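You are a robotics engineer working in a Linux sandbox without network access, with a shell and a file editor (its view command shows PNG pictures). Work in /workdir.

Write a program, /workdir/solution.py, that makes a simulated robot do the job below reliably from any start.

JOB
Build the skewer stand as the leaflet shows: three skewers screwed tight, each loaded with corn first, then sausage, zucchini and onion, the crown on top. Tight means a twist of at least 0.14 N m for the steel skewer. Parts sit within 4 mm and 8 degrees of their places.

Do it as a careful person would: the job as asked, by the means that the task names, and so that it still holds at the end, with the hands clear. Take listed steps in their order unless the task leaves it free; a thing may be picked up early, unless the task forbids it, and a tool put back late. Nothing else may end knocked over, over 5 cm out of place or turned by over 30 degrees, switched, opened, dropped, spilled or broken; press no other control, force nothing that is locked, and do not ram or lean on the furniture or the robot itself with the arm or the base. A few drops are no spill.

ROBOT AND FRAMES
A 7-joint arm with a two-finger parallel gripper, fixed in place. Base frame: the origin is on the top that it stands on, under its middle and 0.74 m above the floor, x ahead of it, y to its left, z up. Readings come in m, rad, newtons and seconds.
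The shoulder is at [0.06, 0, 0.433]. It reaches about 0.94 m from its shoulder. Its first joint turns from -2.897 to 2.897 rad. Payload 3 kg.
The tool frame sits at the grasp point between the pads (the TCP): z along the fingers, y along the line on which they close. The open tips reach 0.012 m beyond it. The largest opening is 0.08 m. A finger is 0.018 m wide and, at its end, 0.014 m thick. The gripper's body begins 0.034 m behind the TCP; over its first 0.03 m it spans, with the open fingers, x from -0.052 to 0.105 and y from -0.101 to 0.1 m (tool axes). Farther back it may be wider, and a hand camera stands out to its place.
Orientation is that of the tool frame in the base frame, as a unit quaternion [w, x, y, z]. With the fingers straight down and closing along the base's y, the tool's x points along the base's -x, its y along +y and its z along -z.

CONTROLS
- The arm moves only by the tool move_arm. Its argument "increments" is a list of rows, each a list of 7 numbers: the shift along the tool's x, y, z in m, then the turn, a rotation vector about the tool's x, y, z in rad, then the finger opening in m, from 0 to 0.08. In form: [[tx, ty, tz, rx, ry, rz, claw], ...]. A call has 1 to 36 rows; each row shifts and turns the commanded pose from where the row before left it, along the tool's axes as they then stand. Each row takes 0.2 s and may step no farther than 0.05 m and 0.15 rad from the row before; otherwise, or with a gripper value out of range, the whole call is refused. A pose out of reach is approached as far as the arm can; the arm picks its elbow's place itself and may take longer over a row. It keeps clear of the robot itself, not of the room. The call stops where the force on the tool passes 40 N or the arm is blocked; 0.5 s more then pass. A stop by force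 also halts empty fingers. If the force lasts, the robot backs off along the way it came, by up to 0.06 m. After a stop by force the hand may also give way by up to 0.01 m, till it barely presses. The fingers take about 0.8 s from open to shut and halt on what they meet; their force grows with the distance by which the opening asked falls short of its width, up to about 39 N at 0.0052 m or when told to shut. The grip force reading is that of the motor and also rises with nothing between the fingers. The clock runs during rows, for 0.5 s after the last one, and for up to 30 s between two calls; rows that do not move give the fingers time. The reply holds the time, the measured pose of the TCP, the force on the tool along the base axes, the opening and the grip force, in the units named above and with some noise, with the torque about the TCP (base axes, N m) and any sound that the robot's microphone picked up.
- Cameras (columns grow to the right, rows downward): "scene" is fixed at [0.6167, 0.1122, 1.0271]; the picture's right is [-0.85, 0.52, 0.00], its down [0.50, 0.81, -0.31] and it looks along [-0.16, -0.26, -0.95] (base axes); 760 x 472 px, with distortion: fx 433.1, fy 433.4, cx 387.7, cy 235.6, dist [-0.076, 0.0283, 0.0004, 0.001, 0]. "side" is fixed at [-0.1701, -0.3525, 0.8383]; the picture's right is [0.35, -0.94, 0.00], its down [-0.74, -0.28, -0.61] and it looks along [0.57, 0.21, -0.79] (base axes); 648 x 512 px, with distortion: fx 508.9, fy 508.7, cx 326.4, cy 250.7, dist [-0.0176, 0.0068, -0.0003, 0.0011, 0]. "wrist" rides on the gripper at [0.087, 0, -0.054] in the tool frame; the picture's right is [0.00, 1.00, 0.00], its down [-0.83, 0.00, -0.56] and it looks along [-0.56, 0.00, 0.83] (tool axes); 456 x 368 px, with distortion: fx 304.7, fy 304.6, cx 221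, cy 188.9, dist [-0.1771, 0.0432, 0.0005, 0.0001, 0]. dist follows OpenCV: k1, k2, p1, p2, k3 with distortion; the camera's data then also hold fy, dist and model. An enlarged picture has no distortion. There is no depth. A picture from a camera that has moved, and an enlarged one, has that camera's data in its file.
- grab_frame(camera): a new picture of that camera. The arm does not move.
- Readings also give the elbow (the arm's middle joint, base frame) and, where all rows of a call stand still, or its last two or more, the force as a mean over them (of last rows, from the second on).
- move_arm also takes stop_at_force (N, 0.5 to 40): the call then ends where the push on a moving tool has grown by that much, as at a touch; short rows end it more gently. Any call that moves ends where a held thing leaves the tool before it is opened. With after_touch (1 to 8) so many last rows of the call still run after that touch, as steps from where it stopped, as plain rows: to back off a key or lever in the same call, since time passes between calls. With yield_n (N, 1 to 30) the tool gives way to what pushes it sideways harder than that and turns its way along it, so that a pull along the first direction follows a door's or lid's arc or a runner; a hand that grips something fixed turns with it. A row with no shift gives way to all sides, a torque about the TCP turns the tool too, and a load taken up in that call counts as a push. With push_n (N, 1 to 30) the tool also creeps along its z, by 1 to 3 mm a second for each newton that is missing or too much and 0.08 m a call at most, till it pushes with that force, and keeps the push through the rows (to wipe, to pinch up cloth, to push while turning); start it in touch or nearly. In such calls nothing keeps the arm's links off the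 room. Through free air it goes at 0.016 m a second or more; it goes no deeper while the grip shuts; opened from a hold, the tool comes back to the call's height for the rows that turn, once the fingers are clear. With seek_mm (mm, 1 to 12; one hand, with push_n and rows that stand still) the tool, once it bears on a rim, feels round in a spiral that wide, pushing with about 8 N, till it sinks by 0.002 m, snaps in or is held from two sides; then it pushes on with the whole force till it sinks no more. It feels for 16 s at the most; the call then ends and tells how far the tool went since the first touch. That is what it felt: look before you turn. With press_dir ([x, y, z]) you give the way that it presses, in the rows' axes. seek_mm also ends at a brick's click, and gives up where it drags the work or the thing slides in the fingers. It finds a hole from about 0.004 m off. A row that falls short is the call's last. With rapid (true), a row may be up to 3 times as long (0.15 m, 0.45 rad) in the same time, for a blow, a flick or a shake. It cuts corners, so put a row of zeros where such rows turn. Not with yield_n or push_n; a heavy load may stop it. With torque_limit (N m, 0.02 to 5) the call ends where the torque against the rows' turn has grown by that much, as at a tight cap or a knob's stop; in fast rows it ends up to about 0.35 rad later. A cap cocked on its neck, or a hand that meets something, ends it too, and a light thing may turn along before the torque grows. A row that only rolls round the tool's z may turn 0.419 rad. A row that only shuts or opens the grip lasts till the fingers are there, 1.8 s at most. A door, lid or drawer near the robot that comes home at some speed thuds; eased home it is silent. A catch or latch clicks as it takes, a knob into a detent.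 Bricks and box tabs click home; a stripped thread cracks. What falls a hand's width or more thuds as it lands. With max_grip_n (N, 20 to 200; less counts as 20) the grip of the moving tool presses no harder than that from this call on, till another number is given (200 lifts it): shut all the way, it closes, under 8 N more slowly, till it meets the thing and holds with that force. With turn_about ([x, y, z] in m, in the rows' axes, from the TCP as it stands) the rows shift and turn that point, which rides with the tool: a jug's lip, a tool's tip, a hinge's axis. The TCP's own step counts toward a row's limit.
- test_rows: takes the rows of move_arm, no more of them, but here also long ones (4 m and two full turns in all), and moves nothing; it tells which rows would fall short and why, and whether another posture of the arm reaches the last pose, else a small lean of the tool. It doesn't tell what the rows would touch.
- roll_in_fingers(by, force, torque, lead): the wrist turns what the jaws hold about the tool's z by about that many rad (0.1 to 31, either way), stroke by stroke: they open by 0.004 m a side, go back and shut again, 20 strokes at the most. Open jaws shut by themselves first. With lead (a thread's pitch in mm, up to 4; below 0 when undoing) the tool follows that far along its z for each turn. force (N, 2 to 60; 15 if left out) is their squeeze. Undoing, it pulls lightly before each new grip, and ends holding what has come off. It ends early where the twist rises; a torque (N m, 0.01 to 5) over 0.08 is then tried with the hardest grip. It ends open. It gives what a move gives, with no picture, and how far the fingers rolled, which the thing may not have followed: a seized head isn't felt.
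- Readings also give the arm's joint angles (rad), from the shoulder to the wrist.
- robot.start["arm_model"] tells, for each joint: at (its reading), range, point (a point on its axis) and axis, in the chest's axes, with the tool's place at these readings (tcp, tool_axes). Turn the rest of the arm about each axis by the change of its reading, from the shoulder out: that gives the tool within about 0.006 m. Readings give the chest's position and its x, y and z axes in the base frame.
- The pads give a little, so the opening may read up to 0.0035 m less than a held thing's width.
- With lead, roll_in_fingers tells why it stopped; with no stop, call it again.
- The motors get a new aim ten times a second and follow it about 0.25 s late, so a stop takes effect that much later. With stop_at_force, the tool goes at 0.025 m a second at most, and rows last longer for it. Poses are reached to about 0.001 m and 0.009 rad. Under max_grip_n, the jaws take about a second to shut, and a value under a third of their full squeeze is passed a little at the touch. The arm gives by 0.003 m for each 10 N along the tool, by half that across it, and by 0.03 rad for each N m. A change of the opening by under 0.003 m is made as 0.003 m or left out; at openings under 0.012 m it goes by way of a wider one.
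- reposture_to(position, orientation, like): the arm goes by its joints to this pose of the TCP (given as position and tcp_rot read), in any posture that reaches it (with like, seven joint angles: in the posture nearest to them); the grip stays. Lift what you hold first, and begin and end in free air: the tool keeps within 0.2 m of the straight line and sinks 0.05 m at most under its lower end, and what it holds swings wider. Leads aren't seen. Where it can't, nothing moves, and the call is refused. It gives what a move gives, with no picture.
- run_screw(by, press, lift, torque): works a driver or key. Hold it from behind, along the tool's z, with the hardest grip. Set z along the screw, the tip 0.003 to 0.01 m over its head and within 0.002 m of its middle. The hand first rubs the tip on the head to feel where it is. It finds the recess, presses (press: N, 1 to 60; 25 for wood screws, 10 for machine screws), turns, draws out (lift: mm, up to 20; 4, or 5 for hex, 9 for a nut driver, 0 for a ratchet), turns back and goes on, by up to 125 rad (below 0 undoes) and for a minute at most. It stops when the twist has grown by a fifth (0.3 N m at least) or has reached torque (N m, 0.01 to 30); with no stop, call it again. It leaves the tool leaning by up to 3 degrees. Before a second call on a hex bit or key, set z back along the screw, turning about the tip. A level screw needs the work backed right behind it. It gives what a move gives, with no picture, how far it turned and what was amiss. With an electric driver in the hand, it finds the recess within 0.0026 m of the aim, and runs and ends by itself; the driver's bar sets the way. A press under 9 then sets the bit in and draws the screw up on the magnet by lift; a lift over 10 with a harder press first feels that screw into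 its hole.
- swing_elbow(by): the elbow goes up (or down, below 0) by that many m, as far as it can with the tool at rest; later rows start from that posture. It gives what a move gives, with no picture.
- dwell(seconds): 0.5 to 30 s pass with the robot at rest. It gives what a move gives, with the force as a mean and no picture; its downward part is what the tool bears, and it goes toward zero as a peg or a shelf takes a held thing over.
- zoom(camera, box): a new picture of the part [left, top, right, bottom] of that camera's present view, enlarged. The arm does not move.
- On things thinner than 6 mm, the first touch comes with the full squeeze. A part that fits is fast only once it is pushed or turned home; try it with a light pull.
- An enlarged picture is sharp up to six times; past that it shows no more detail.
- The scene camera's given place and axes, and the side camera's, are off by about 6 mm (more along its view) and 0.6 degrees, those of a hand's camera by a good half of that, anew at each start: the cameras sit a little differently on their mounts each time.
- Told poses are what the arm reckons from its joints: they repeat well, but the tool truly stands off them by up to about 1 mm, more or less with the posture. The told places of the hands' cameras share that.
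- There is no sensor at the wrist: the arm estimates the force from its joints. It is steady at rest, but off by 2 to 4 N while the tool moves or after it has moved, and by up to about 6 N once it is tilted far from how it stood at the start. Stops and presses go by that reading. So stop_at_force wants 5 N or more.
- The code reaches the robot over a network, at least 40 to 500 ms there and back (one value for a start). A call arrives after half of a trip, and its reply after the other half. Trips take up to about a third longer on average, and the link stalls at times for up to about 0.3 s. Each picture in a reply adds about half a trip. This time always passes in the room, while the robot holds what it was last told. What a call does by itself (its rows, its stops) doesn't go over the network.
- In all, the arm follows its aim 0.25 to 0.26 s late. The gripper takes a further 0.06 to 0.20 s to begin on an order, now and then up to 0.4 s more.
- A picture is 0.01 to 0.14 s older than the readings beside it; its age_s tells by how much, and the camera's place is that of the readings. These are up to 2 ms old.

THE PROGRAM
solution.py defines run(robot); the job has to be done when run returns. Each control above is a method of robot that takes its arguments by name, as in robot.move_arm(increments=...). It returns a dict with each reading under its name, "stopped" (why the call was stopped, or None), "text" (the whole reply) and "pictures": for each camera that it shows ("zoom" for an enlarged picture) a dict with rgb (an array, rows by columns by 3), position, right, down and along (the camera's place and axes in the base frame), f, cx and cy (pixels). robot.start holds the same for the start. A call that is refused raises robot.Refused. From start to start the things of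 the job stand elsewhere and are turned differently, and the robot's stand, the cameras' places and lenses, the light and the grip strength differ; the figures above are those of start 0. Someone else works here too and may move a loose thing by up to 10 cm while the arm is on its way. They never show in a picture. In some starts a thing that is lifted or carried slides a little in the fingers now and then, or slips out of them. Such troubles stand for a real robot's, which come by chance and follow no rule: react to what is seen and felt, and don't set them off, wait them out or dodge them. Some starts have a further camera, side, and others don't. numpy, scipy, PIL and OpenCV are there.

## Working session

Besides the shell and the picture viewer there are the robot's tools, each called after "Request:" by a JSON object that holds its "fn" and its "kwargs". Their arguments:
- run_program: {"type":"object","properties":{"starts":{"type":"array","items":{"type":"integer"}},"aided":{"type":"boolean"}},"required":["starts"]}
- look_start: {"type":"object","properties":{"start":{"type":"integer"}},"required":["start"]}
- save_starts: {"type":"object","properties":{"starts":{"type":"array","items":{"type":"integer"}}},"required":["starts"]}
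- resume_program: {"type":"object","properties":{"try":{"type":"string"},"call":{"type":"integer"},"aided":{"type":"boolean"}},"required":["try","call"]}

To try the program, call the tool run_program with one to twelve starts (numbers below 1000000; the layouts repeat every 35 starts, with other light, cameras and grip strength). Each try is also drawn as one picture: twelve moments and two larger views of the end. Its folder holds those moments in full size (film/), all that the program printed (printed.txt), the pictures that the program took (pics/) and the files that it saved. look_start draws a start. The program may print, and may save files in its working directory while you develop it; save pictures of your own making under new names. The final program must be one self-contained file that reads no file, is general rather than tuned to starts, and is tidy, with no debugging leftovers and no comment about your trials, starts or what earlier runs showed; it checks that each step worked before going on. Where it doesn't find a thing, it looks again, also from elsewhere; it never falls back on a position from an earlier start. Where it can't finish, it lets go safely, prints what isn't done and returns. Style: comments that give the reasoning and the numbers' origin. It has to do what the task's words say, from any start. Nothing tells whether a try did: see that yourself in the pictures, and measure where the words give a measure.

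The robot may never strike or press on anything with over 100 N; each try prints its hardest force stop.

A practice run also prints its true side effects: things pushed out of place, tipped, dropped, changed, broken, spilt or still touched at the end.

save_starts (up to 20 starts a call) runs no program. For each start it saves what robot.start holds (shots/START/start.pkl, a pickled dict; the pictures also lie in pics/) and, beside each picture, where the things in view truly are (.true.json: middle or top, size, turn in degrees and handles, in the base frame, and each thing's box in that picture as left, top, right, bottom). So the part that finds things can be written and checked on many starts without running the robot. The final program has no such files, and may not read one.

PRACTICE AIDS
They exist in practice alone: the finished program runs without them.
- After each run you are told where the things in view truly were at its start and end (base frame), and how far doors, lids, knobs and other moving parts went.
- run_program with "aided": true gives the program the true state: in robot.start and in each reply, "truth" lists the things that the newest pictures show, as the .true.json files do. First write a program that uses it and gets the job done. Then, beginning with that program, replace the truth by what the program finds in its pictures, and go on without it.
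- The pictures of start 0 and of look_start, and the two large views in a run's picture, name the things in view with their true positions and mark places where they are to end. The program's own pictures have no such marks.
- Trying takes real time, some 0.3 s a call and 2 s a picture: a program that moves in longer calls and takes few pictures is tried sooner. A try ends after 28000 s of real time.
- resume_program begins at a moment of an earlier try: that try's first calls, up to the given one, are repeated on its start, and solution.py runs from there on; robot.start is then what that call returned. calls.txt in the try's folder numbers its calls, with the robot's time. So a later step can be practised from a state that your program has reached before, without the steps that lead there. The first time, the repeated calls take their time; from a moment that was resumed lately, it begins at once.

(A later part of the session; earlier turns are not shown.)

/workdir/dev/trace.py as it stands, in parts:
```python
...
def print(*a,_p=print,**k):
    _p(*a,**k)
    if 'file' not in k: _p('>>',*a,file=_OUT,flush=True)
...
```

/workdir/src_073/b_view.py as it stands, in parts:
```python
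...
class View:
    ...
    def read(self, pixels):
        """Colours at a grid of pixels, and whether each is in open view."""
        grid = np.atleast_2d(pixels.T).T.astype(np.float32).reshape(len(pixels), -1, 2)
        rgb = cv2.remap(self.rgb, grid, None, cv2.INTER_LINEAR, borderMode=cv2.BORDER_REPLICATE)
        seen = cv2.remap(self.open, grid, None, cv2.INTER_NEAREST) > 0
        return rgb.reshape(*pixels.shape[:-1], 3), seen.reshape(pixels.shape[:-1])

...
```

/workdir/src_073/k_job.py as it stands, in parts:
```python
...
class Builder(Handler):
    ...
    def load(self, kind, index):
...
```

```bash
cd /workdir; cat src/b_view.py src/c_room.py src/d_fit.py
```

```text
# ---------------------------------------------------------------------------- pictures

class Camera:
    """What all pictures of the hand camera share: its true seat and its colour cast."""

    def __init__(self, start):
        model = start["arm_model"]
        tool = pose(start["position"], np.transpose(model["tool_axes"]))
        self.seat = inverse(tool) @ self.told_pose(start["pictures"]["wrist"])
        self.error = np.eye(4)
        self.doubt = 0.005  # how far the told place may be off until it is calibrated
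        self.wood = np.zeros(2)

    @staticmethod
    def told_pose(picture):
        axes = np.stack([picture[name] for name in ("right", "down", "along")], 1)
        return pose(picture["position"], Rotation.from_matrix(axes).as_matrix())


class View:
    """One picture of the hand camera, read by points in the base frame."""

    def __init__(self, picture, camera, opening):
        self.camera, self.opening = camera, opening
        self.told = camera.told_pose(picture)
        self.tool = self.told @ inverse(camera.seat)
        self.focal = np.array([picture["f"], picture.get("fy", picture["f"])])
        self.middle = np.array([picture["cx"], picture["cy"]])
        self.distortion = picture.get("dist", (0, 0, 0, 0, 0))
        self.rgb = cv2.GaussianBlur(picture["rgb"].astype(np.float32), (0, 0), 0.7)
        self.open = np.ones(self.rgb.shape[:2], np.uint8)
        self.open[:2], self.open[-2:], self.open[:, :2], self.open[:, -2:] = 0, 0, 0, 0
        for side in (-1, 1):
            self.hide(place(self.tool, self.finger(side)))

    def finger(self, side):
        """Corners round a finger, in tool axes, grown by the doubt in the camera's seat."""
        grow, inner = self.camera.doubt, self.opening / 2
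        return [(x * (0.011 + grow), side * (inner + y), z)
                for x in (-1, 1)
                for y, z in ((-grow, 0.013 + grow), (0.016 + grow, 0.013 + grow),
                             (-grow, -0.03), (0.03 + grow, -0.03))]

    def hide(self, corners):
        """Leave out the part of the picture that a near body with these corners covers."""
        hull = cv2.convexHull(np.round(self.pixels(corners)).astype(np.int32))
        cv2.fillConvexPoly(self.open, hull, 0)

    @property
    def pose(self):
        return self.told @ self.camera.error

    @property
    def eye(self):
        return self.pose[:3, 3]

    def footprint(self):
        """Middle and half the side of a square that holds what the view shows of the table."""
        axis = self.pose[:3, 2]
        reach = self.eye[2] / max(-axis[2], 0.6)
        return self.eye + reach * axis, min(0.9 * reach, 0.45)

    def pixels(self, points, error=None):
        frame = self.pose if error is None else self.told @ error
        local = (np.asarray(points) - frame[:3, 3]) @ frame[:3, :3]
        flat = local[..., :2] / np.maximum(local[..., 2:], 1e-4)
        # The lens model holds only inside the picture: keep what lies far out, far out.
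        x, y = flat[..., 0].clip(-3, 3), flat[..., 1].clip(-3, 3)
        k1, k2, p1, p2, k3 = self.distortion
        r2 = np.minimum(x * x + y * y, 1.6)
        gain = 1 + r2 * (k1 + r2 * (k2 + r2 * k3))
        bent = np.stack([x * gain + 2 * p1 * x * y + p2 * (r2 + 2 * x * x),
                         y * gain + 2 * p2 * x * y + p1 * (r2 + 2 * y * y)], -1)
        return bent * self.focal + self.middle

    def read(self, pixels):
        """Colours at a grid of pixels, and whether each is in open view."""
        grid = np.atleast_2d(pixels.T).T.astype(np.float32).reshape(len(pixels), -1, 2)
        rgb = cv2.remap(self.rgb, grid, None, cv2.INTER_LINEAR, borderMode=cv2.BORDER_REPLICATE)
        seen = cv2.remap(self.open, grid, None, cv2.INTER_NEAREST) > 0
        return rgb.reshape(*pixels.shape[:-1], 3), seen.reshape(pixels.shape[:-1])

    def tones(self, points):
        """Brightness, warmth and pinkness at these points, and whether each is seen.

        All three are logarithms, so shadow changes only the first. Warmth (red over blue)
        and pinkness (red and blue over green) count from the table's wood, which takes out
        the colour cast of the light and the camera.
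        """
        rgb, seen = self.read(self.pixels(points))
        red, green, blue = np.moveaxis(np.log(rgb + 4), -1, 0)
        return Tones((red + green + blue) / 3, red - blue - self.camera.wood[0],
                     red + blue - 2 * green - self.camera.wood[1], seen)


Tones = namedtuple("Tones", "bright warm pink seen")


def plan_grid(centre, half, cell, height):
    """Points of a level square, as rows by columns by 3."""
    steps = np.arange(-half, half + cell / 2, cell)
    x, y = np.meshgrid(steps + centre[0], steps + centre[1])
    return np.stack([x, y, np.full_like(x, height)], -1)


# ---------------------------------------------------------------------------- the room

def plan_of(views, cell):
    """A plan of the table's plane: each cell has the tones of the view most nearly above."""
    points = plan_grid((0.3, 0.0), 0.95, cell, 0.0)
    nearest = np.full(points.shape[:2], np.inf)
    layers = np.zeros((3, *nearest.shape), np.float32)
    for view in views:
        tones = view.tones(points)
        distance = np.where(tones.seen, apart(points, view.eye), np.inf)
        layers = np.where(distance < nearest, tones[:3], layers)
        nearest = np.minimum(nearest, distance)
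    return points, Tones(*layers, np.isfinite(nearest))


def wood_colour(views):
    """Warmth and pinkness of the table: of all bright colours near the robot, the commonest."""
    points, plan = plan_of(views, 0.01)
    near = plan.seen & (apart(points, (0, 0)) < 0.6)
    near &= plan.bright > np.percentile(plan.bright[near], 80) - 0.7
    near &= plan.warm > np.percentile(plan.warm[near], 35)
    return views[0].camera.wood + [np.median(plan.warm[near]), np.median(plan.pink[near])]


# The table stands in a corner. Its own axes start there: x along the side wall, y along the
# back wall. The leaflet, an A3 card, leans towards the back wall on a narrower prop.
TABLE_DEPTH = 0.795
LEAFLET_FROM, LEAFLET_TO, LEAFLET_FOOT = 0.238, 0.661, 0.19
LEAFLET_LEAN, LEAFLET_TOP, OVERHANG = np.radians(30), 0.264, 0.06
LEAFLET = np.array([(LEAFLET_FOOT - height * np.tan(LEAFLET_LEAN), side, height) for side, height in (
    (LEAFLET_FROM, 0), (LEAFLET_TO, 0), (LEAFLET_TO, LEAFLET_TOP), (LEAFLET_FROM, LEAFLET_TOP))])
BOARD_HEIGHT = 0.009
BOARD = np.array([[0.207, 0.112, -0.01], [0.498, 0.33, BOARD_HEIGHT]])  # the cutting board
WORK_WIDTH = 0.92  # beyond it stand the jars and the leaflet of another job
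BOARD_RIM = np.array(list(product(*BOARD.T[:2], [BOARD_HEIGHT])))[[0, 1, 3, 2, 0]]
BORDERS = [  # where the wood ends at something pale, with the wood on the left
    ((0.05, 0, 0), (TABLE_DEPTH - 0.02, 0, 0)),
    ((LEAFLET_FOOT, LEAFLET_TO, 0), (LEAFLET_FOOT, LEAFLET_FROM, 0)),
    ((-0.005, 0.95, 0), (-0.005, 0.02, 0)),
    *zip(BOARD_RIM, BOARD_RIM[1:]),
]


def find_corner(views):
    """The pose of the table's corner, from a search of all places and headings."""
    cell = 0.01
    points, plan = plan_of(views, cell)
    wood = np.where(plan.seen, ramp(plan.warm, -0.3, 0.05) - 0.5, 0).astype(np.float32)
    wood[plan.warm > 0.55] = 0  # floor and cupboards are browner still and tell nothing
    best_score, best = -np.inf, None
    for angle in np.radians(np.arange(0, 360, 2)):
        pattern = np.zeros((201, 201), np.float32)
        for (start, end), step in product(BORDERS, (-4, -3, -2, -1, 1, 2, 3, 4)):
            inward = level(heading(np.subtract(end, start)) + TURN / 4)
            strip = place(pose(turn=angle * UP), line(start, end, cell) + step * cell * inward)
            column, row, _ = np.round(strip / cell).astype(int).T + 100
            pattern[row, column] = np.sign(step)
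        score = cv2.filter2D(wood, -1, pattern, borderType=cv2.BORDER_CONSTANT)
        if score.max() > best_score:
            best_score, best = score.max(), pose(points.reshape(-1, 3)[score.argmax()], angle * UP)
    return best


def corner_shape(eye):
    """The foot of the side wall and of the leaflet: the two that the hand comes close to."""
    return np.vstack([straight_edge(start, end, COOLER, 0.006) for start, end in BORDERS[:2]])


def leaflet_shape(eye):
    a, b, c, d = LEAFLET
    return np.vstack([straight_edge(a, b, WARMER, 0.008), straight_edge(b, c, DARKER, 0.004),
                      straight_edge(c, d, ANY, 0.008), straight_edge(d, a, DARKER, 0.004)])


def board_shape(eye):
    return np.vstack([straight_edge(end, start, WARMER, 0.006) for start, end in BORDERS[3:]])


def find_room(views):
    """Leaflet and board stand square to the walls, but not always in the same place."""
    corner = fit(corner_shape, find_corner(views), views, (0.01, 0.01, 0, 0, 0, 0.025), 0.03, slack=0.002).pose
    leaflet = fit(leaflet_shape, corner, views, (0.005, 0.025, 0, 0, 0, 0.005), 0.06, slack=0.002).pose
    board = fit(board_shape, corner, views, (0.012, 0.012, 0, 0, 0, 0.005), 0.03, slack=0.002).pose
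    return Room(corner, leaflet, board)


# ---------------------------------------------------------------------------- fitting outlines

# A shape is a function of the eye's place (in the shape's axes) that lists the edges in sight.
# Walking along an edge, its inside is on the left. The contrast says how brightness, warmth
# and pinkness change from the inside out; ANY takes whatever change there is.
ANY, BRIGHTER, DARKER, WARMER, COOLER = (0, 0, 0), (1, 0, 0), (-1, 0, 0), (0, 1, 0), (0, -1, 0)
TONE_AXES = np.array([[1 / 3, 1 / 3, 1 / 3], [1, 0, -1], [1, -2, 1]])
CLEAR_EDGE = 0.12  # change over two pixels; grain alone stays under half of it
Fit = namedtuple("Fit", "pose support count")


def edge(points, along, contrast):
    return np.hstack([points, np.broadcast_to(along, np.shape(points)),
                      np.broadcast_to(contrast, np.shape(points))])


def straight_edge(start, end, contrast, step=0.002):
    return edge(line(start, end, step), np.subtract(end, start), contrast)


def round_edge(radius, height, contrast, centre=(0, 0, 0), count=48, keep=None):
    """A level circle; keep picks its points by their outward directions and places."""
    outward, points = circle(1, 0, count), circle(radius, height, count, centre)
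    edges = edge(points, np.cross(UP, outward), contrast)
    return edges if keep is None else edges[keep(outward, points)]


def facing(eye, low, high):
    """Picks the points of a circle by the cosine between their outward direction and the eye."""
    def keep(outward, points):
        sight = (eye - points) / np.linalg.norm(eye - points, axis=1, keepdims=True)
        cosine = (outward * sight).sum(1)
        return (cosine >= low) & (cosine <= high)
    return keep


class Probe:
    """Strength of the picture's edges across each point of a shape, as a view shows it."""

    def __init__(self, view, shape, frame, reach):
        edges = shape(place(inverse(frame), view.eye))
        body, along, contrast = edges[:, :3], edges[:, 3:6], edges[:, 6:]
        pixels = view.pixels(place(frame, body))
        tangent = view.pixels(place(frame, body + 1e-4 * along)) - pixels
        tangent /= np.linalg.norm(tangent, axis=1, keepdims=True) + 1e-12
        normal = tangent[:, ::-1] * [-1, 1]
        depth = np.linalg.norm(place(frame, body) - view.eye, axis=1)
        self.scale = np.median(depth) / view.focal[0]  # m for each pixel
        self.half = int(np.clip(reach / self.scale, 3, 45))
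        across = np.arange(-self.half - 1, self.half + 2)[None, :, None] * normal[:, None]
        strips = [view.read(pixels[:, None] + across + side * tangent[:, None]) for side in (-1.5, 0, 1.5)]
        rgb, seen = np.mean([strip[0] for strip in strips], 0), strips[1][1]
        slope = (rgb[:, 2:] - rgb[:, :-2]) / (rgb.mean(1, keepdims=True) + 8) @ TONE_AXES.T
        strength = np.where(contrast.any(1)[:, None], (slope * contrast[:, None]).sum(2),
                            np.linalg.norm(slope * [1, 0.7, 0.5], axis=2))
        strength *= seen[:, 2:] & seen[:, :-2]
        use = seen[:, self.half - 1:self.half + 4].all(1)
        self.strength, self.use = strength[use], use
        # How far each point moves across its edge, in pixels, as the shape's pose (six
        # numbers) and the camera's seat (six more) change.
        nudges = [pose(step[:3], step[3:]) for step in np.eye(6) * 1e-5]
        moved = [view.pixels(place(frame @ nudge, body)) for nudge in nudges]
        moved += [view.pixels(place(frame, body), view.camera.error @ nudge) for nudge in nudges]
        self.gain = ((np.array(moved) - pixels) * normal).sum(2).T[use] / 1e-5

    def score(self, changes, blur):
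        """For each trial change, how much edge there is within blur (m) of the moved points."""
        width = max(blur / self.scale, 0.5)
        near = cv2.dilate(self.strength.clip(0, 2.5 * CLEAR_EDGE), np.ones((1, 1 + 2 * int(width / 2))))
        near = cv2.GaussianBlur(near, (2 * int(width) + 3, 1), width / 2 + 0.3)
        near[:, [0, -1]] = 0
        index = np.round(changes @ self.gain.T).astype(int).clip(-self.half, self.half) + self.half
        return near[np.arange(len(near)), index].sum(1)

    def peaks(self):
        """Where the best edge lies for each point (m, outward), and whether it is a clear one."""
        strength, rows = self.strength, np.arange(len(self.strength))
        offset = np.arange(-self.half, self.half + 1)
        index = (strength * np.exp(-0.5 * (offset / self.half) ** 2))[:, 1:-1].argmax(1) + 1
        before, peak, after = (strength[rows, index + k] for k in (-1, 0, 1))
        fine = 0.5 * (after - before) / np.maximum(2 * peak - before - after, 1e-6)
        clear = (peak > CLEAR_EDGE / 2) & (peak >= before) & (peak >= after)
        return (offset[index] + fine.clip(-0.5, 0.5)) * self.scale, clear * ramp(peak, 0, CLEAR_EDGE)


def fit(shape, guess, views, doubt, reach, seat_doubt=np.zeros(6), slack=0.0004):
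    """Move a shape from its guessed pose till its edges lie on those in the views.

    doubt holds the spreads of the guess (shifts, then turns, in the shape's axes; 0 holds
    one fast) and reach how far its edges may be off. With seat_doubt the camera's seat is
    corrected too. slack is how far a real edge may lie from the ideal one.
    """
    camera, seat = views[0].camera, views[0].camera.error
    spread, change = np.r_[doubt, seat_doubt], np.zeros(12)

    def probes(within):
        camera.error = seat @ pose(change[6:9], change[9:])
        frame = guess @ pose(change[:3], change[3:6])
        found = (Probe(view, shape, frame, within) for view in views)
        return frame, [probe for probe in found if len(probe.gain) >= 8]

    # Textures hold many false edges, so random trials of the whole outline come first,
    # ever closer round the best so far.
    random = np.random.default_rng(0)
    for share in (1, 0.5, 0.25):
        seen = probes(reach * share)[1]
        trials = random.normal(size=(1500, 12)) * spread * share
        trials[0] = 0
        score = sum((probe.score(trials, reach * share / 5) for probe in seen), np.zeros(len(trials)))
        change += trials[score.argmax()]
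    # Then least squares. Errors along an outline are not independent: a view counts as a
    # dozen points, however many were read.
    for share in (4, 3, 2, 1.5, 1, 1):
        normal, right = np.eye(12), -change / np.maximum(spread, 1e-12)
        for probe in probes(max(2 * slack * share, 0.0))[1]:
            offset, clear = probe.peaks()
            limit = max(slack, probe.scale / 2)
            weight = clear / (1 + (offset / (limit * share)) ** 2) ** 2 * 12 / len(offset) / limit ** 2
            gain = probe.gain * probe.scale * spread
            normal, right = normal + gain.T * weight @ gain, right + gain.T * weight @ offset
        change += np.linalg.solve(normal, right) * spread
    frame, seen = probes(2 * slack)
    hits = [(clear > 0.5) & (abs(offset) < max(2 * slack, 1.2 * probe.scale))
            for probe in seen for offset, clear in [probe.peaks()]]
    hits = np.concatenate(hits + [np.zeros(0)])
    return Fit(frame, hits.mean() if len(hits) else 0.0, len(hits))


def likelier(near, wide):
    """A wide search always finds a few more edges in the background, so it has to win clearly."""
    return wide if wide.support > near.support + 0.2 else near
```

```bash
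cd /workdir; cat src/e_spot.py src/e_tshapes.py
```

```text
# ---------------------------------------------------------------------------- the parts

# Every part's own axes start at the middle of its underside, with z up.
PAN_RADIUS, PAN_HEIGHT = 0.0848, 0.0193
HANDLE_END, HANDLE_SIDE = 0.1074, 0.022
HANDLE_UNDERSIDE, HANDLE_TOP = 0.015, 0.018
STUD_CIRCLE, STUD_TOP = 0.042, 0.025
FOOT_RADIUS, FOOT_HEIGHT = 0.0135, 0.018
ROD_RADIUS, SKEWER_LENGTH = 0.003, 0.156
HOLE_RADIUS = 0.004
RING_RADIUS, RING_HEIGHT = 0.0105, 0.004  # the crown's three rings
KNOB_RADIUS, KNOB_TOP = 0.011, 0.034

Colour = namedtuple("Colour", "warm pink")  # the ranges seen from near and far, in light and shade
Food = namedtuple("Food", "radius height face cut skin")  # face is the radius of the cut face
FOODS = {  # in the leaflet's order
    "corn": Food(0.023, 0.028, 0.0212, Colour((0.45, 1.5), (-1.5, -0.55)), Colour((0.5, 1.3), (-1.2, -0.55))),
    "sausage": Food(0.016, 0.026, 0.016, Colour((-0.1, 0.1), (0.3, 0.4)), Colour((0.3, 1.2), (0.2, 0.45))),
    "zucchini": Food(0.0215, 0.022, 0.0211, Colour((-0.38, -0.25), (-0.19, -0.11)), Colour((-0.4, 0.3), (-1.5, -0.6))),
    "onion": Food(0.023, 0.024, 0.0217, Colour((-0.6, -0.45), (0.22, 0.3)), Colour((-0.5, 0.05), (0.7, 1.9))),
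}
Sighting = namedtuple("Sighting", "score pose")
CELL = 0.0015


def top_of(kind):
    """Height of the face by which a part is known."""
    return FOODS[kind].height if kind in FOODS else {"skewer": FOOT_HEIGHT, "crown": KNOB_TOP}[kind]


def ring_mean(layer, inner, outer, cell=CELL):
    """For each cell of a plan, the layer's mean over a ring round it."""
    distance = apart(plan_grid((0, 0), np.ceil(outer / cell) * cell, cell, 0), (0, 0))
    kernel = ramp(distance, outer + cell / 2, outer - cell / 2)
    kernel *= ramp(distance, inner - cell / 2, inner + cell / 2) if inner else 1
    return cv2.filter2D(layer.astype(np.float32), -1, kernel / kernel.sum(), borderType=cv2.BORDER_CONSTANT)


def summits(score, points, least, spacing, cell=CELL):
    """The places where a score peaks above least, best first."""
    size = 2 * int(spacing / cell) + 1
    score = score.astype(np.float32)
    tops = (score >= cv2.dilate(score, np.ones((size, size)))) & (score > least)
    return sorted(zip(score[tops], points[tops]), key=lambda top: -top[0])


def likeness(tones, colour):
    """How well tones fit a colour: 1 within its ranges, and falling off outside."""
    warm, pink = tones.warm - tones.warm.clip(*colour.warm), tones.pink - tones.pink.clip(*colour.pink)
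    return tones.seen * np.exp(-0.5 * ((warm / 0.19) ** 2 + (pink / 0.115) ** 2))


def steel(tones):
    """Bare steel mirrors the ceiling: it is far cooler than wood, and not dark."""
    return tones.seen * ramp(tones.warm, -0.25, -0.45)


def iron(tones, scene):
    """The pan is as cool as steel, but far darker than most of a scene."""
    usual = np.percentile(scene.bright[scene.seen], 75) if scene.seen.any() else 0
    return steel(tones) * ramp(tones.bright, usual - 0.3, usual - 0.6)


def spot_food(view, kind, centre, half):
    """Slices lying flat: a disc of the cut face's colour with a dark hole, which lids lack."""
    food = FOODS[kind]
    inner = 0.014 if kind == "corn" else 0.006  # corn has a pale core
    points = plan_grid(centre, half, CELL, food.height + BOARD_HEIGHT / 2)
    tones = view.tones(points)
    hole = ring_mean(tones.bright, 0.006, 0.009) - ring_mean(tones.bright, 0, 0.003)
    score = ring_mean(likeness(tones, food.cut), inner, food.radius - 0.004) * hole.clip(0, 1)
    found = []
    for _, point in summits(score, points, 0.08, 0.012):
        # Edges and print pass that test on average; a slice passes it on all eight sides.
        rim = view.tones(circle(0.0075, 0, 32, point))
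        ring = view.tones(circle((inner + food.radius - 0.004) / 2, 0, 32, point))
        depth = rim.bright.reshape(8, -1).mean(1).min() - view.tones(circle(0.002, 0, 8, point)).bright.mean()
        sides = np.sort(likeness(ring, food.cut).reshape(8, -1).mean(1))
        value = rim.seen.all() * ramp(depth, 0.03, 0.25) * (sides.mean() + sides[1]) / 2
        found.append(Sighting(value, pose(point - (food.height + BOARD_HEIGHT / 2) * UP)))
    return found


def spot_askew(view, kind, room):
    """Middles of what may be a part that has fallen: a patch of a slice's skin, or a foot of steel."""
    cell, radius = 0.003, FOODS[kind].radius if kind in FOODS else FOOT_RADIUS
    points = plan_grid(*view.footprint(), cell, radius)
    tones = view.tones(points)
    layer = likeness(tones, FOODS[kind].skin) if kind in FOODS else steel(tones) * (1 - iron(tones, tones))
    score = ring_mean(layer, 0, radius, cell) - 2 * ring_mean(layer, radius + 0.006, radius + 0.012, cell)
    return [point for _, point in summits(score, points, 0.2, 0.03, cell)
            if room.shows(view.eye, point) and (kind in FOODS or room.shows_steel(point))
            and room.distance(line(point, point + 0.05 * UP, 0.05)).min() > 0.012]


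def slice_match(food, view, middles, axes):
    """For trial poses of a slice: how much of it the view would show, and how much of that has its colours."""
    outward = np.tile(circle(1, 0, 18), (4, 1))
    steps = np.repeat([[-3], [-1], [1], [3]], 18, 0)
    # Four rings on the skin and two on each face; all these points stand for about the same area.
    body = np.vstack([food.radius * outward + steps / 8 * food.height * UP,
                      food.radius * (0.55 + 0.1 * abs(steps)) * outward + np.sign(steps) * food.height / 2 * UP])
    points, normals = body @ axes + middles, np.vstack([outward, np.sign(steps) * UP]) @ axes
    tones = view.tones(points)
    area = tones.seen * dot(unit(view.eye - points), normals)[..., 0].clip(0)
    match = np.where(np.arange(len(body)) < len(outward), likeness(tones, food.skin), likeness(tones, food.cut))
    return area.sum(1), (area * match).sum(1)


def skewer_match(room, view, middles, axes):
    """The same for a toppled skewer: its upper side is cooler or brighter than what lies to its left and right."""
    heights = np.r_[np.repeat([0.004, 0.014], 3), np.linspace(0.026, 0.15, 16)][:, None]
    radii = np.where(heights < FOOT_HEIGHT, FOOT_RADIUS, ROD_RADIUS)
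    within = np.r_[[-0.006, 0, 0.006] * 2, np.zeros(16)][:, None]
    points = middles + (heights - FOOT_HEIGHT / 2) * axes[:, 2:]
    across = unit(np.cross(axes[:, 2:], view.eye - middles))
    left, right = (view.tones(points + side * (radii + 0.0035) * across) for side in (-1, 1))
    inside = view.tones(points + within * across + 0.8 * radii * UP)
    step = np.maximum(np.minimum(left.warm, right.warm) - inside.warm,
                      0.5 * (inside.bright - np.maximum(left.bright, right.bright)))
    seen = left.seen & inside.seen & right.seen & room.shows_steel(points)
    return seen.sum(1), (seen * (points[..., 2] > 0) * ramp(step, 0, 0.3)).sum(1)


def fit_askew(kind, middle, views, room):
    """The pose of a slice or a skewer that may lie any way, from random trials ever closer round the best."""
    match = partial(slice_match, FOODS[kind]) if kind in FOODS else partial(skewer_match, room)
    best, random = np.tile([*middle, 0, 0], (20, 1)), np.random.default_rng(0)
    for shift, turn in ((0.004, 1.1), (0.005, 0.4), (0.004, 0.15), (0.003, 0.07), (0.0015, 0.04), (0.0007, 0.02)):
        trials = np.vstack([best, *(best + random.normal(size=(200, *best.shape)) * (shift, shift, shift, turn, turn))])
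        axes = Rotation.from_rotvec(np.pad(trials[:, 3:], ((0, 0), (0, 1)))).as_matrix().transpose(0, 2, 1)
        shown, right = np.sum([match(view, trials[:, None, :3], axes) for view in views], 0)
        order = np.argsort((0.5 if kind in FOODS else 0.2) * shown - right)
        best, winner = trials[order[:len(best)]], order[0]
    frame = pose(best[0, :3], axes[winner].T)
    if kind in FOODS and tilt(frame) > np.pi / 2:  # its faces are alike
        frame = frame @ FINGERS_DOWN
    return Fit(frame @ pose(-top_of(kind) / 2 * UP), right[winner] / max(shown[winner], 1), shown[winner])


def spot_skewers(view, centre, half):
    """Standing skewers: the foot's top is a small cool disc with warmer things all round."""
    points = plan_grid(centre, half, CELL, FOOT_HEIGHT)
    tones = view.tones(points)
    step = ring_mean(tones.warm, 0.016, 0.021) - ring_mean(tones.warm, 0.005, 0.012)
    score = ring_mean(steel(tones), 0.005, 0.012) * ramp(step, 0.1, 0.7)
    score *= ramp(ring_mean(steel(tones), 0.017, 0.022), 0.5, 0.15)
    score *= ramp(ring_mean(tones.pink, 0.005, 0.012), 0.4, 0.25) * (ring_mean(tones.seen, 0, 0.018) > 0.9)
    return [Sighting(value, pose(point - FOOT_HEIGHT * UP))
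            for value, point in summits(score, points, 0.2, 0.015)]


def spot_crown(view, centre, half):
    """A red knob with three steel arms round it. A sausage is less pink, an onion's skin pinker and cooler."""
    points = plan_grid(centre, half, CELL, 0.03)
    tones = view.tones(points)
    red = tones.seen * ramp(tones.pink, 0.35, 0.52) * ramp(tones.pink - tones.warm, 0.9, 0.68)
    found = []
    for _, point in summits(ring_mean(red, 0, 0.007) - ring_mean(red, 0.016, 0.022), points, 0.3, 0.015):
        angles = np.radians(np.arange(0, 360, 3))
        spokes = level(angles)[:, None] * np.linspace(0.018, 0.036, 8)[:, None] + [*point[:2], 0.004]
        around = view.tones(spokes)
        arms = (steel(around) + 0.4 * ~around.seen).mean(1).reshape(3, -1).mean(0)
        contrast = arms - np.roll(arms, len(arms) // 2)
        contrast = contrast + np.roll(contrast, 1) + np.roll(contrast, -1)
        if contrast.max() / 3 > 0.2:
            found.append(Sighting(contrast.max() / 3, pose([*point[:2], 0], angles[contrast.argmax()] * UP)))
    return found


def spot_pan(view, centre, half):
    """A large dark, colourless disc; x points along its handle."""
    cell = 0.003
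    points = plan_grid(centre, half, cell, PAN_HEIGHT)
    tones = view.tones(points)
    score = ring_mean(iron(tones, tones), 0.068, 0.082, cell) - ring_mean(iron(tones, tones), 0.089, 0.103, cell)
    found = []
    for value, point in summits(score, points, 0.45, 0.05, cell):
        angles = np.radians(np.arange(0, 360, 2))
        tab = np.array(list(product(np.linspace(0.09, 0.104, 4), np.linspace(-0.018, 0.018, 9), [-0.003])))
        handle = iron(view.tones(np.array([place(pose(point, a * UP), tab) for a in angles])), tones).mean(1)
        found.append(Sighting(value * handle.max(), pose(point - PAN_HEIGHT * UP, angles[handle.argmax()] * UP)))
    return found


def spot(view, kind, centre, half, least=0.3):
    """Parts of a kind that the view shows in a square round a place, best first."""
    special = {"pan": spot_pan, "skewer": spot_skewers, "crown": spot_crown}
    found = special[kind](view, centre, half) if kind in special else spot_food(view, kind, centre, half)
    return sorted((one for one in found if one.score >= least), key=lambda one: -one.score)


def pan_shape(eye):
    """The dark pan's outline against the table: its rim and the handle that is flush with it."""
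    contrast = np.add(BRIGHTER, 0.5 * np.array(WARMER))

    def beside_handle(low, high):
        return lambda outward, points: facing(eye, low, high)(outward, points) & (outward[:, 0] < 0.95)

    edges = [round_edge(PAN_RADIUS, PAN_HEIGHT, contrast, count=120, keep=beside_handle(-1, 0)),
             round_edge(PAN_RADIUS, 0.0, contrast, count=120, keep=beside_handle(0.1, 1))]
    for start, end in (((0.087, -HANDLE_SIDE), (HANDLE_END - 0.003, -HANDLE_SIDE)),
                       ((HANDLE_END - 0.003, HANDLE_SIDE), (0.087, HANDLE_SIDE)),
                       ((HANDLE_END, -0.016), (HANDLE_END, 0.016))):
        along = np.subtract(end, start)
        side_in_sight = (eye[:2] - start) @ [along[1], -along[0]] > 0
        height = HANDLE_UNDERSIDE if side_in_sight else HANDLE_TOP
        edges.append(straight_edge((*start, height), (*end, height), contrast, 0.001 if along[0] else 0.004))
    return np.vstack(edges)


def drum(eye, radius, low, high, contrast, waist=None):
    """The outline of an upright cylinder, which may bulge to a waist, and the rim of its top."""
    waist = waist or radius
    spread = np.arccos(min(waist / np.linalg.norm(eye[:2]), 1))
    right, left = (waist * level(heading(eye) + side * spread) for side in (1, -1))
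    a, b = (low + share * (high - low) for share in (0.25, 0.75))
    return np.vstack([round_edge(radius, high, contrast, count=36, keep=facing(eye, -1, 0)),
                      round_edge(radius, high, ANY, count=36, keep=facing(eye, 0, 1)),
                      round_edge(radius, low, contrast, count=36, keep=facing(eye, 0.15, 1)),
                      straight_edge(right + a * UP, right + b * UP, contrast, 0.004),
                      straight_edge(left + b * UP, left + a * UP, contrast, 0.004)])


def slice_shape(food):
    def shape(eye):
        return np.vstack([round_edge(HOLE_RADIUS, food.height, BRIGHTER, count=30),
                          drum(eye, food.face, 0.0, food.height, ANY, food.radius)])
    return shape


def skewer_shape(eye):
    """Only the top of the foot shows well: its side and the rod mirror the table."""
    return round_edge(FOOT_RADIUS, FOOT_HEIGHT, ANY)


def crown_shape(eye):
    edges = [drum(eye, KNOB_RADIUS, 0.012, KNOB_TOP, ANY)]
    for ring in circle(STUD_CIRCLE, 0, 3):
        edges += [round_edge(HOLE_RADIUS, RING_HEIGHT, ANY, ring, 16),
                  round_edge(RING_RADIUS, RING_HEIGHT, ANY, ring, 24, lambda outward, _: outward @ unit(ring) > -0.8)]
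    return np.vstack(edges)


SHAPES = {"skewer": skewer_shape, "crown": crown_shape, **{kind: slice_shape(food) for kind, food in FOODS.items()}}
```

```bash
cd /workdir; cat > dev/replay.py <<'E'
"""replay.py SOURCE RUN... : runs a source against logged replies and tells where its calls first differ."""
import sys,glob,pickle,os,time,io,contextlib
os.environ['OMP_NUM_THREADS']='1'; os.environ['OPENBLAS_NUM_THREADS']='1'
import numpy as np, cv2
cv2.setNumThreads(1)
class Differs(BaseException): pass
class Fake:
    class Refused(Exception): pass
    def __init__(s,d):
        s.start,s.calls=pickle.load(open(d+'/full.pkl','rb')); s.n=0; s.worst=0
        s.files=iter([f for f in sorted(glob.glob(d+'/pics/*_wrist.png'),key=lambda f:int(f.split('/')[-1].split('_')[0])) if '/000_' not in f])
    def __getattr__(s,name):
        def g(**k):
            if s.n>=len(s.calls): raise Differs('more calls')
            n,a,r=s.calls[s.n]
            if n!=name or set(a)!=set(k): raise Differs(f'{name} {list(k)} for {n} {list(a)}')
            for key in a:
                if isinstance(a[key],str): continue
                x,y=np.array(a[key],float),np.array(k[key],float)
                if x.shape!=y.shape: raise Differs(f'{name} {key} shape {y.shape} for {x.shape}')
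                e=abs(x-y).max(); s.worst=max(s.worst,e)
                if e>5e-4: raise Differs(f'{name} {key} by {e}')
            s.n+=1
            if isinstance(r,str): raise s.Refused(r)
            if r.get('pictures'): r=dict(r,pictures={'wrist':dict(r['pictures']['wrist'],rgb=cv2.imread(next(s.files))[:,:,::-1].copy())})
            return r
        return g
if __name__=='__main__':
    src=sys.argv[1]
    text=''.join(open(f).read() for f in sorted(glob.glob(src+'/[a-y]_*.py'))) if os.path.isdir(src) else open(src).read()
    for pat in sys.argv[2:]:
        for d in sorted(glob.glob('/workdir/runs/'+pat)):
            ns={}; exec(compile(text,'sol','exec'),ns); r=Fake(d); t=time.time(); out=io.StringIO()
            try:
                with contextlib.redirect_stdout(out): ns['run'](r)
                res='same' if r.n==len(r.calls) else 'ENDS EARLY'
            except Differs as e:
                import traceback
                res='DIFFERS: %s @ %s'%(e,[f.name for f in traceback.extract_tb(sys.exc_info()[2])][2:-1])
            print(d.split('/')[-1],r.n,'/',len(r.calls),res,'worst %.1g'%r.worst,'%.0fs'%(time.time()-t),flush=True)
E
(python3 dev/replay.py src_073 073_start153 &  python3 dev/replay.py src_073 073_start149; wait)
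```

```text
073_start153 304 / 304 same worst 0 23s
073_start149 590 / 590 same worst 0 53s
```

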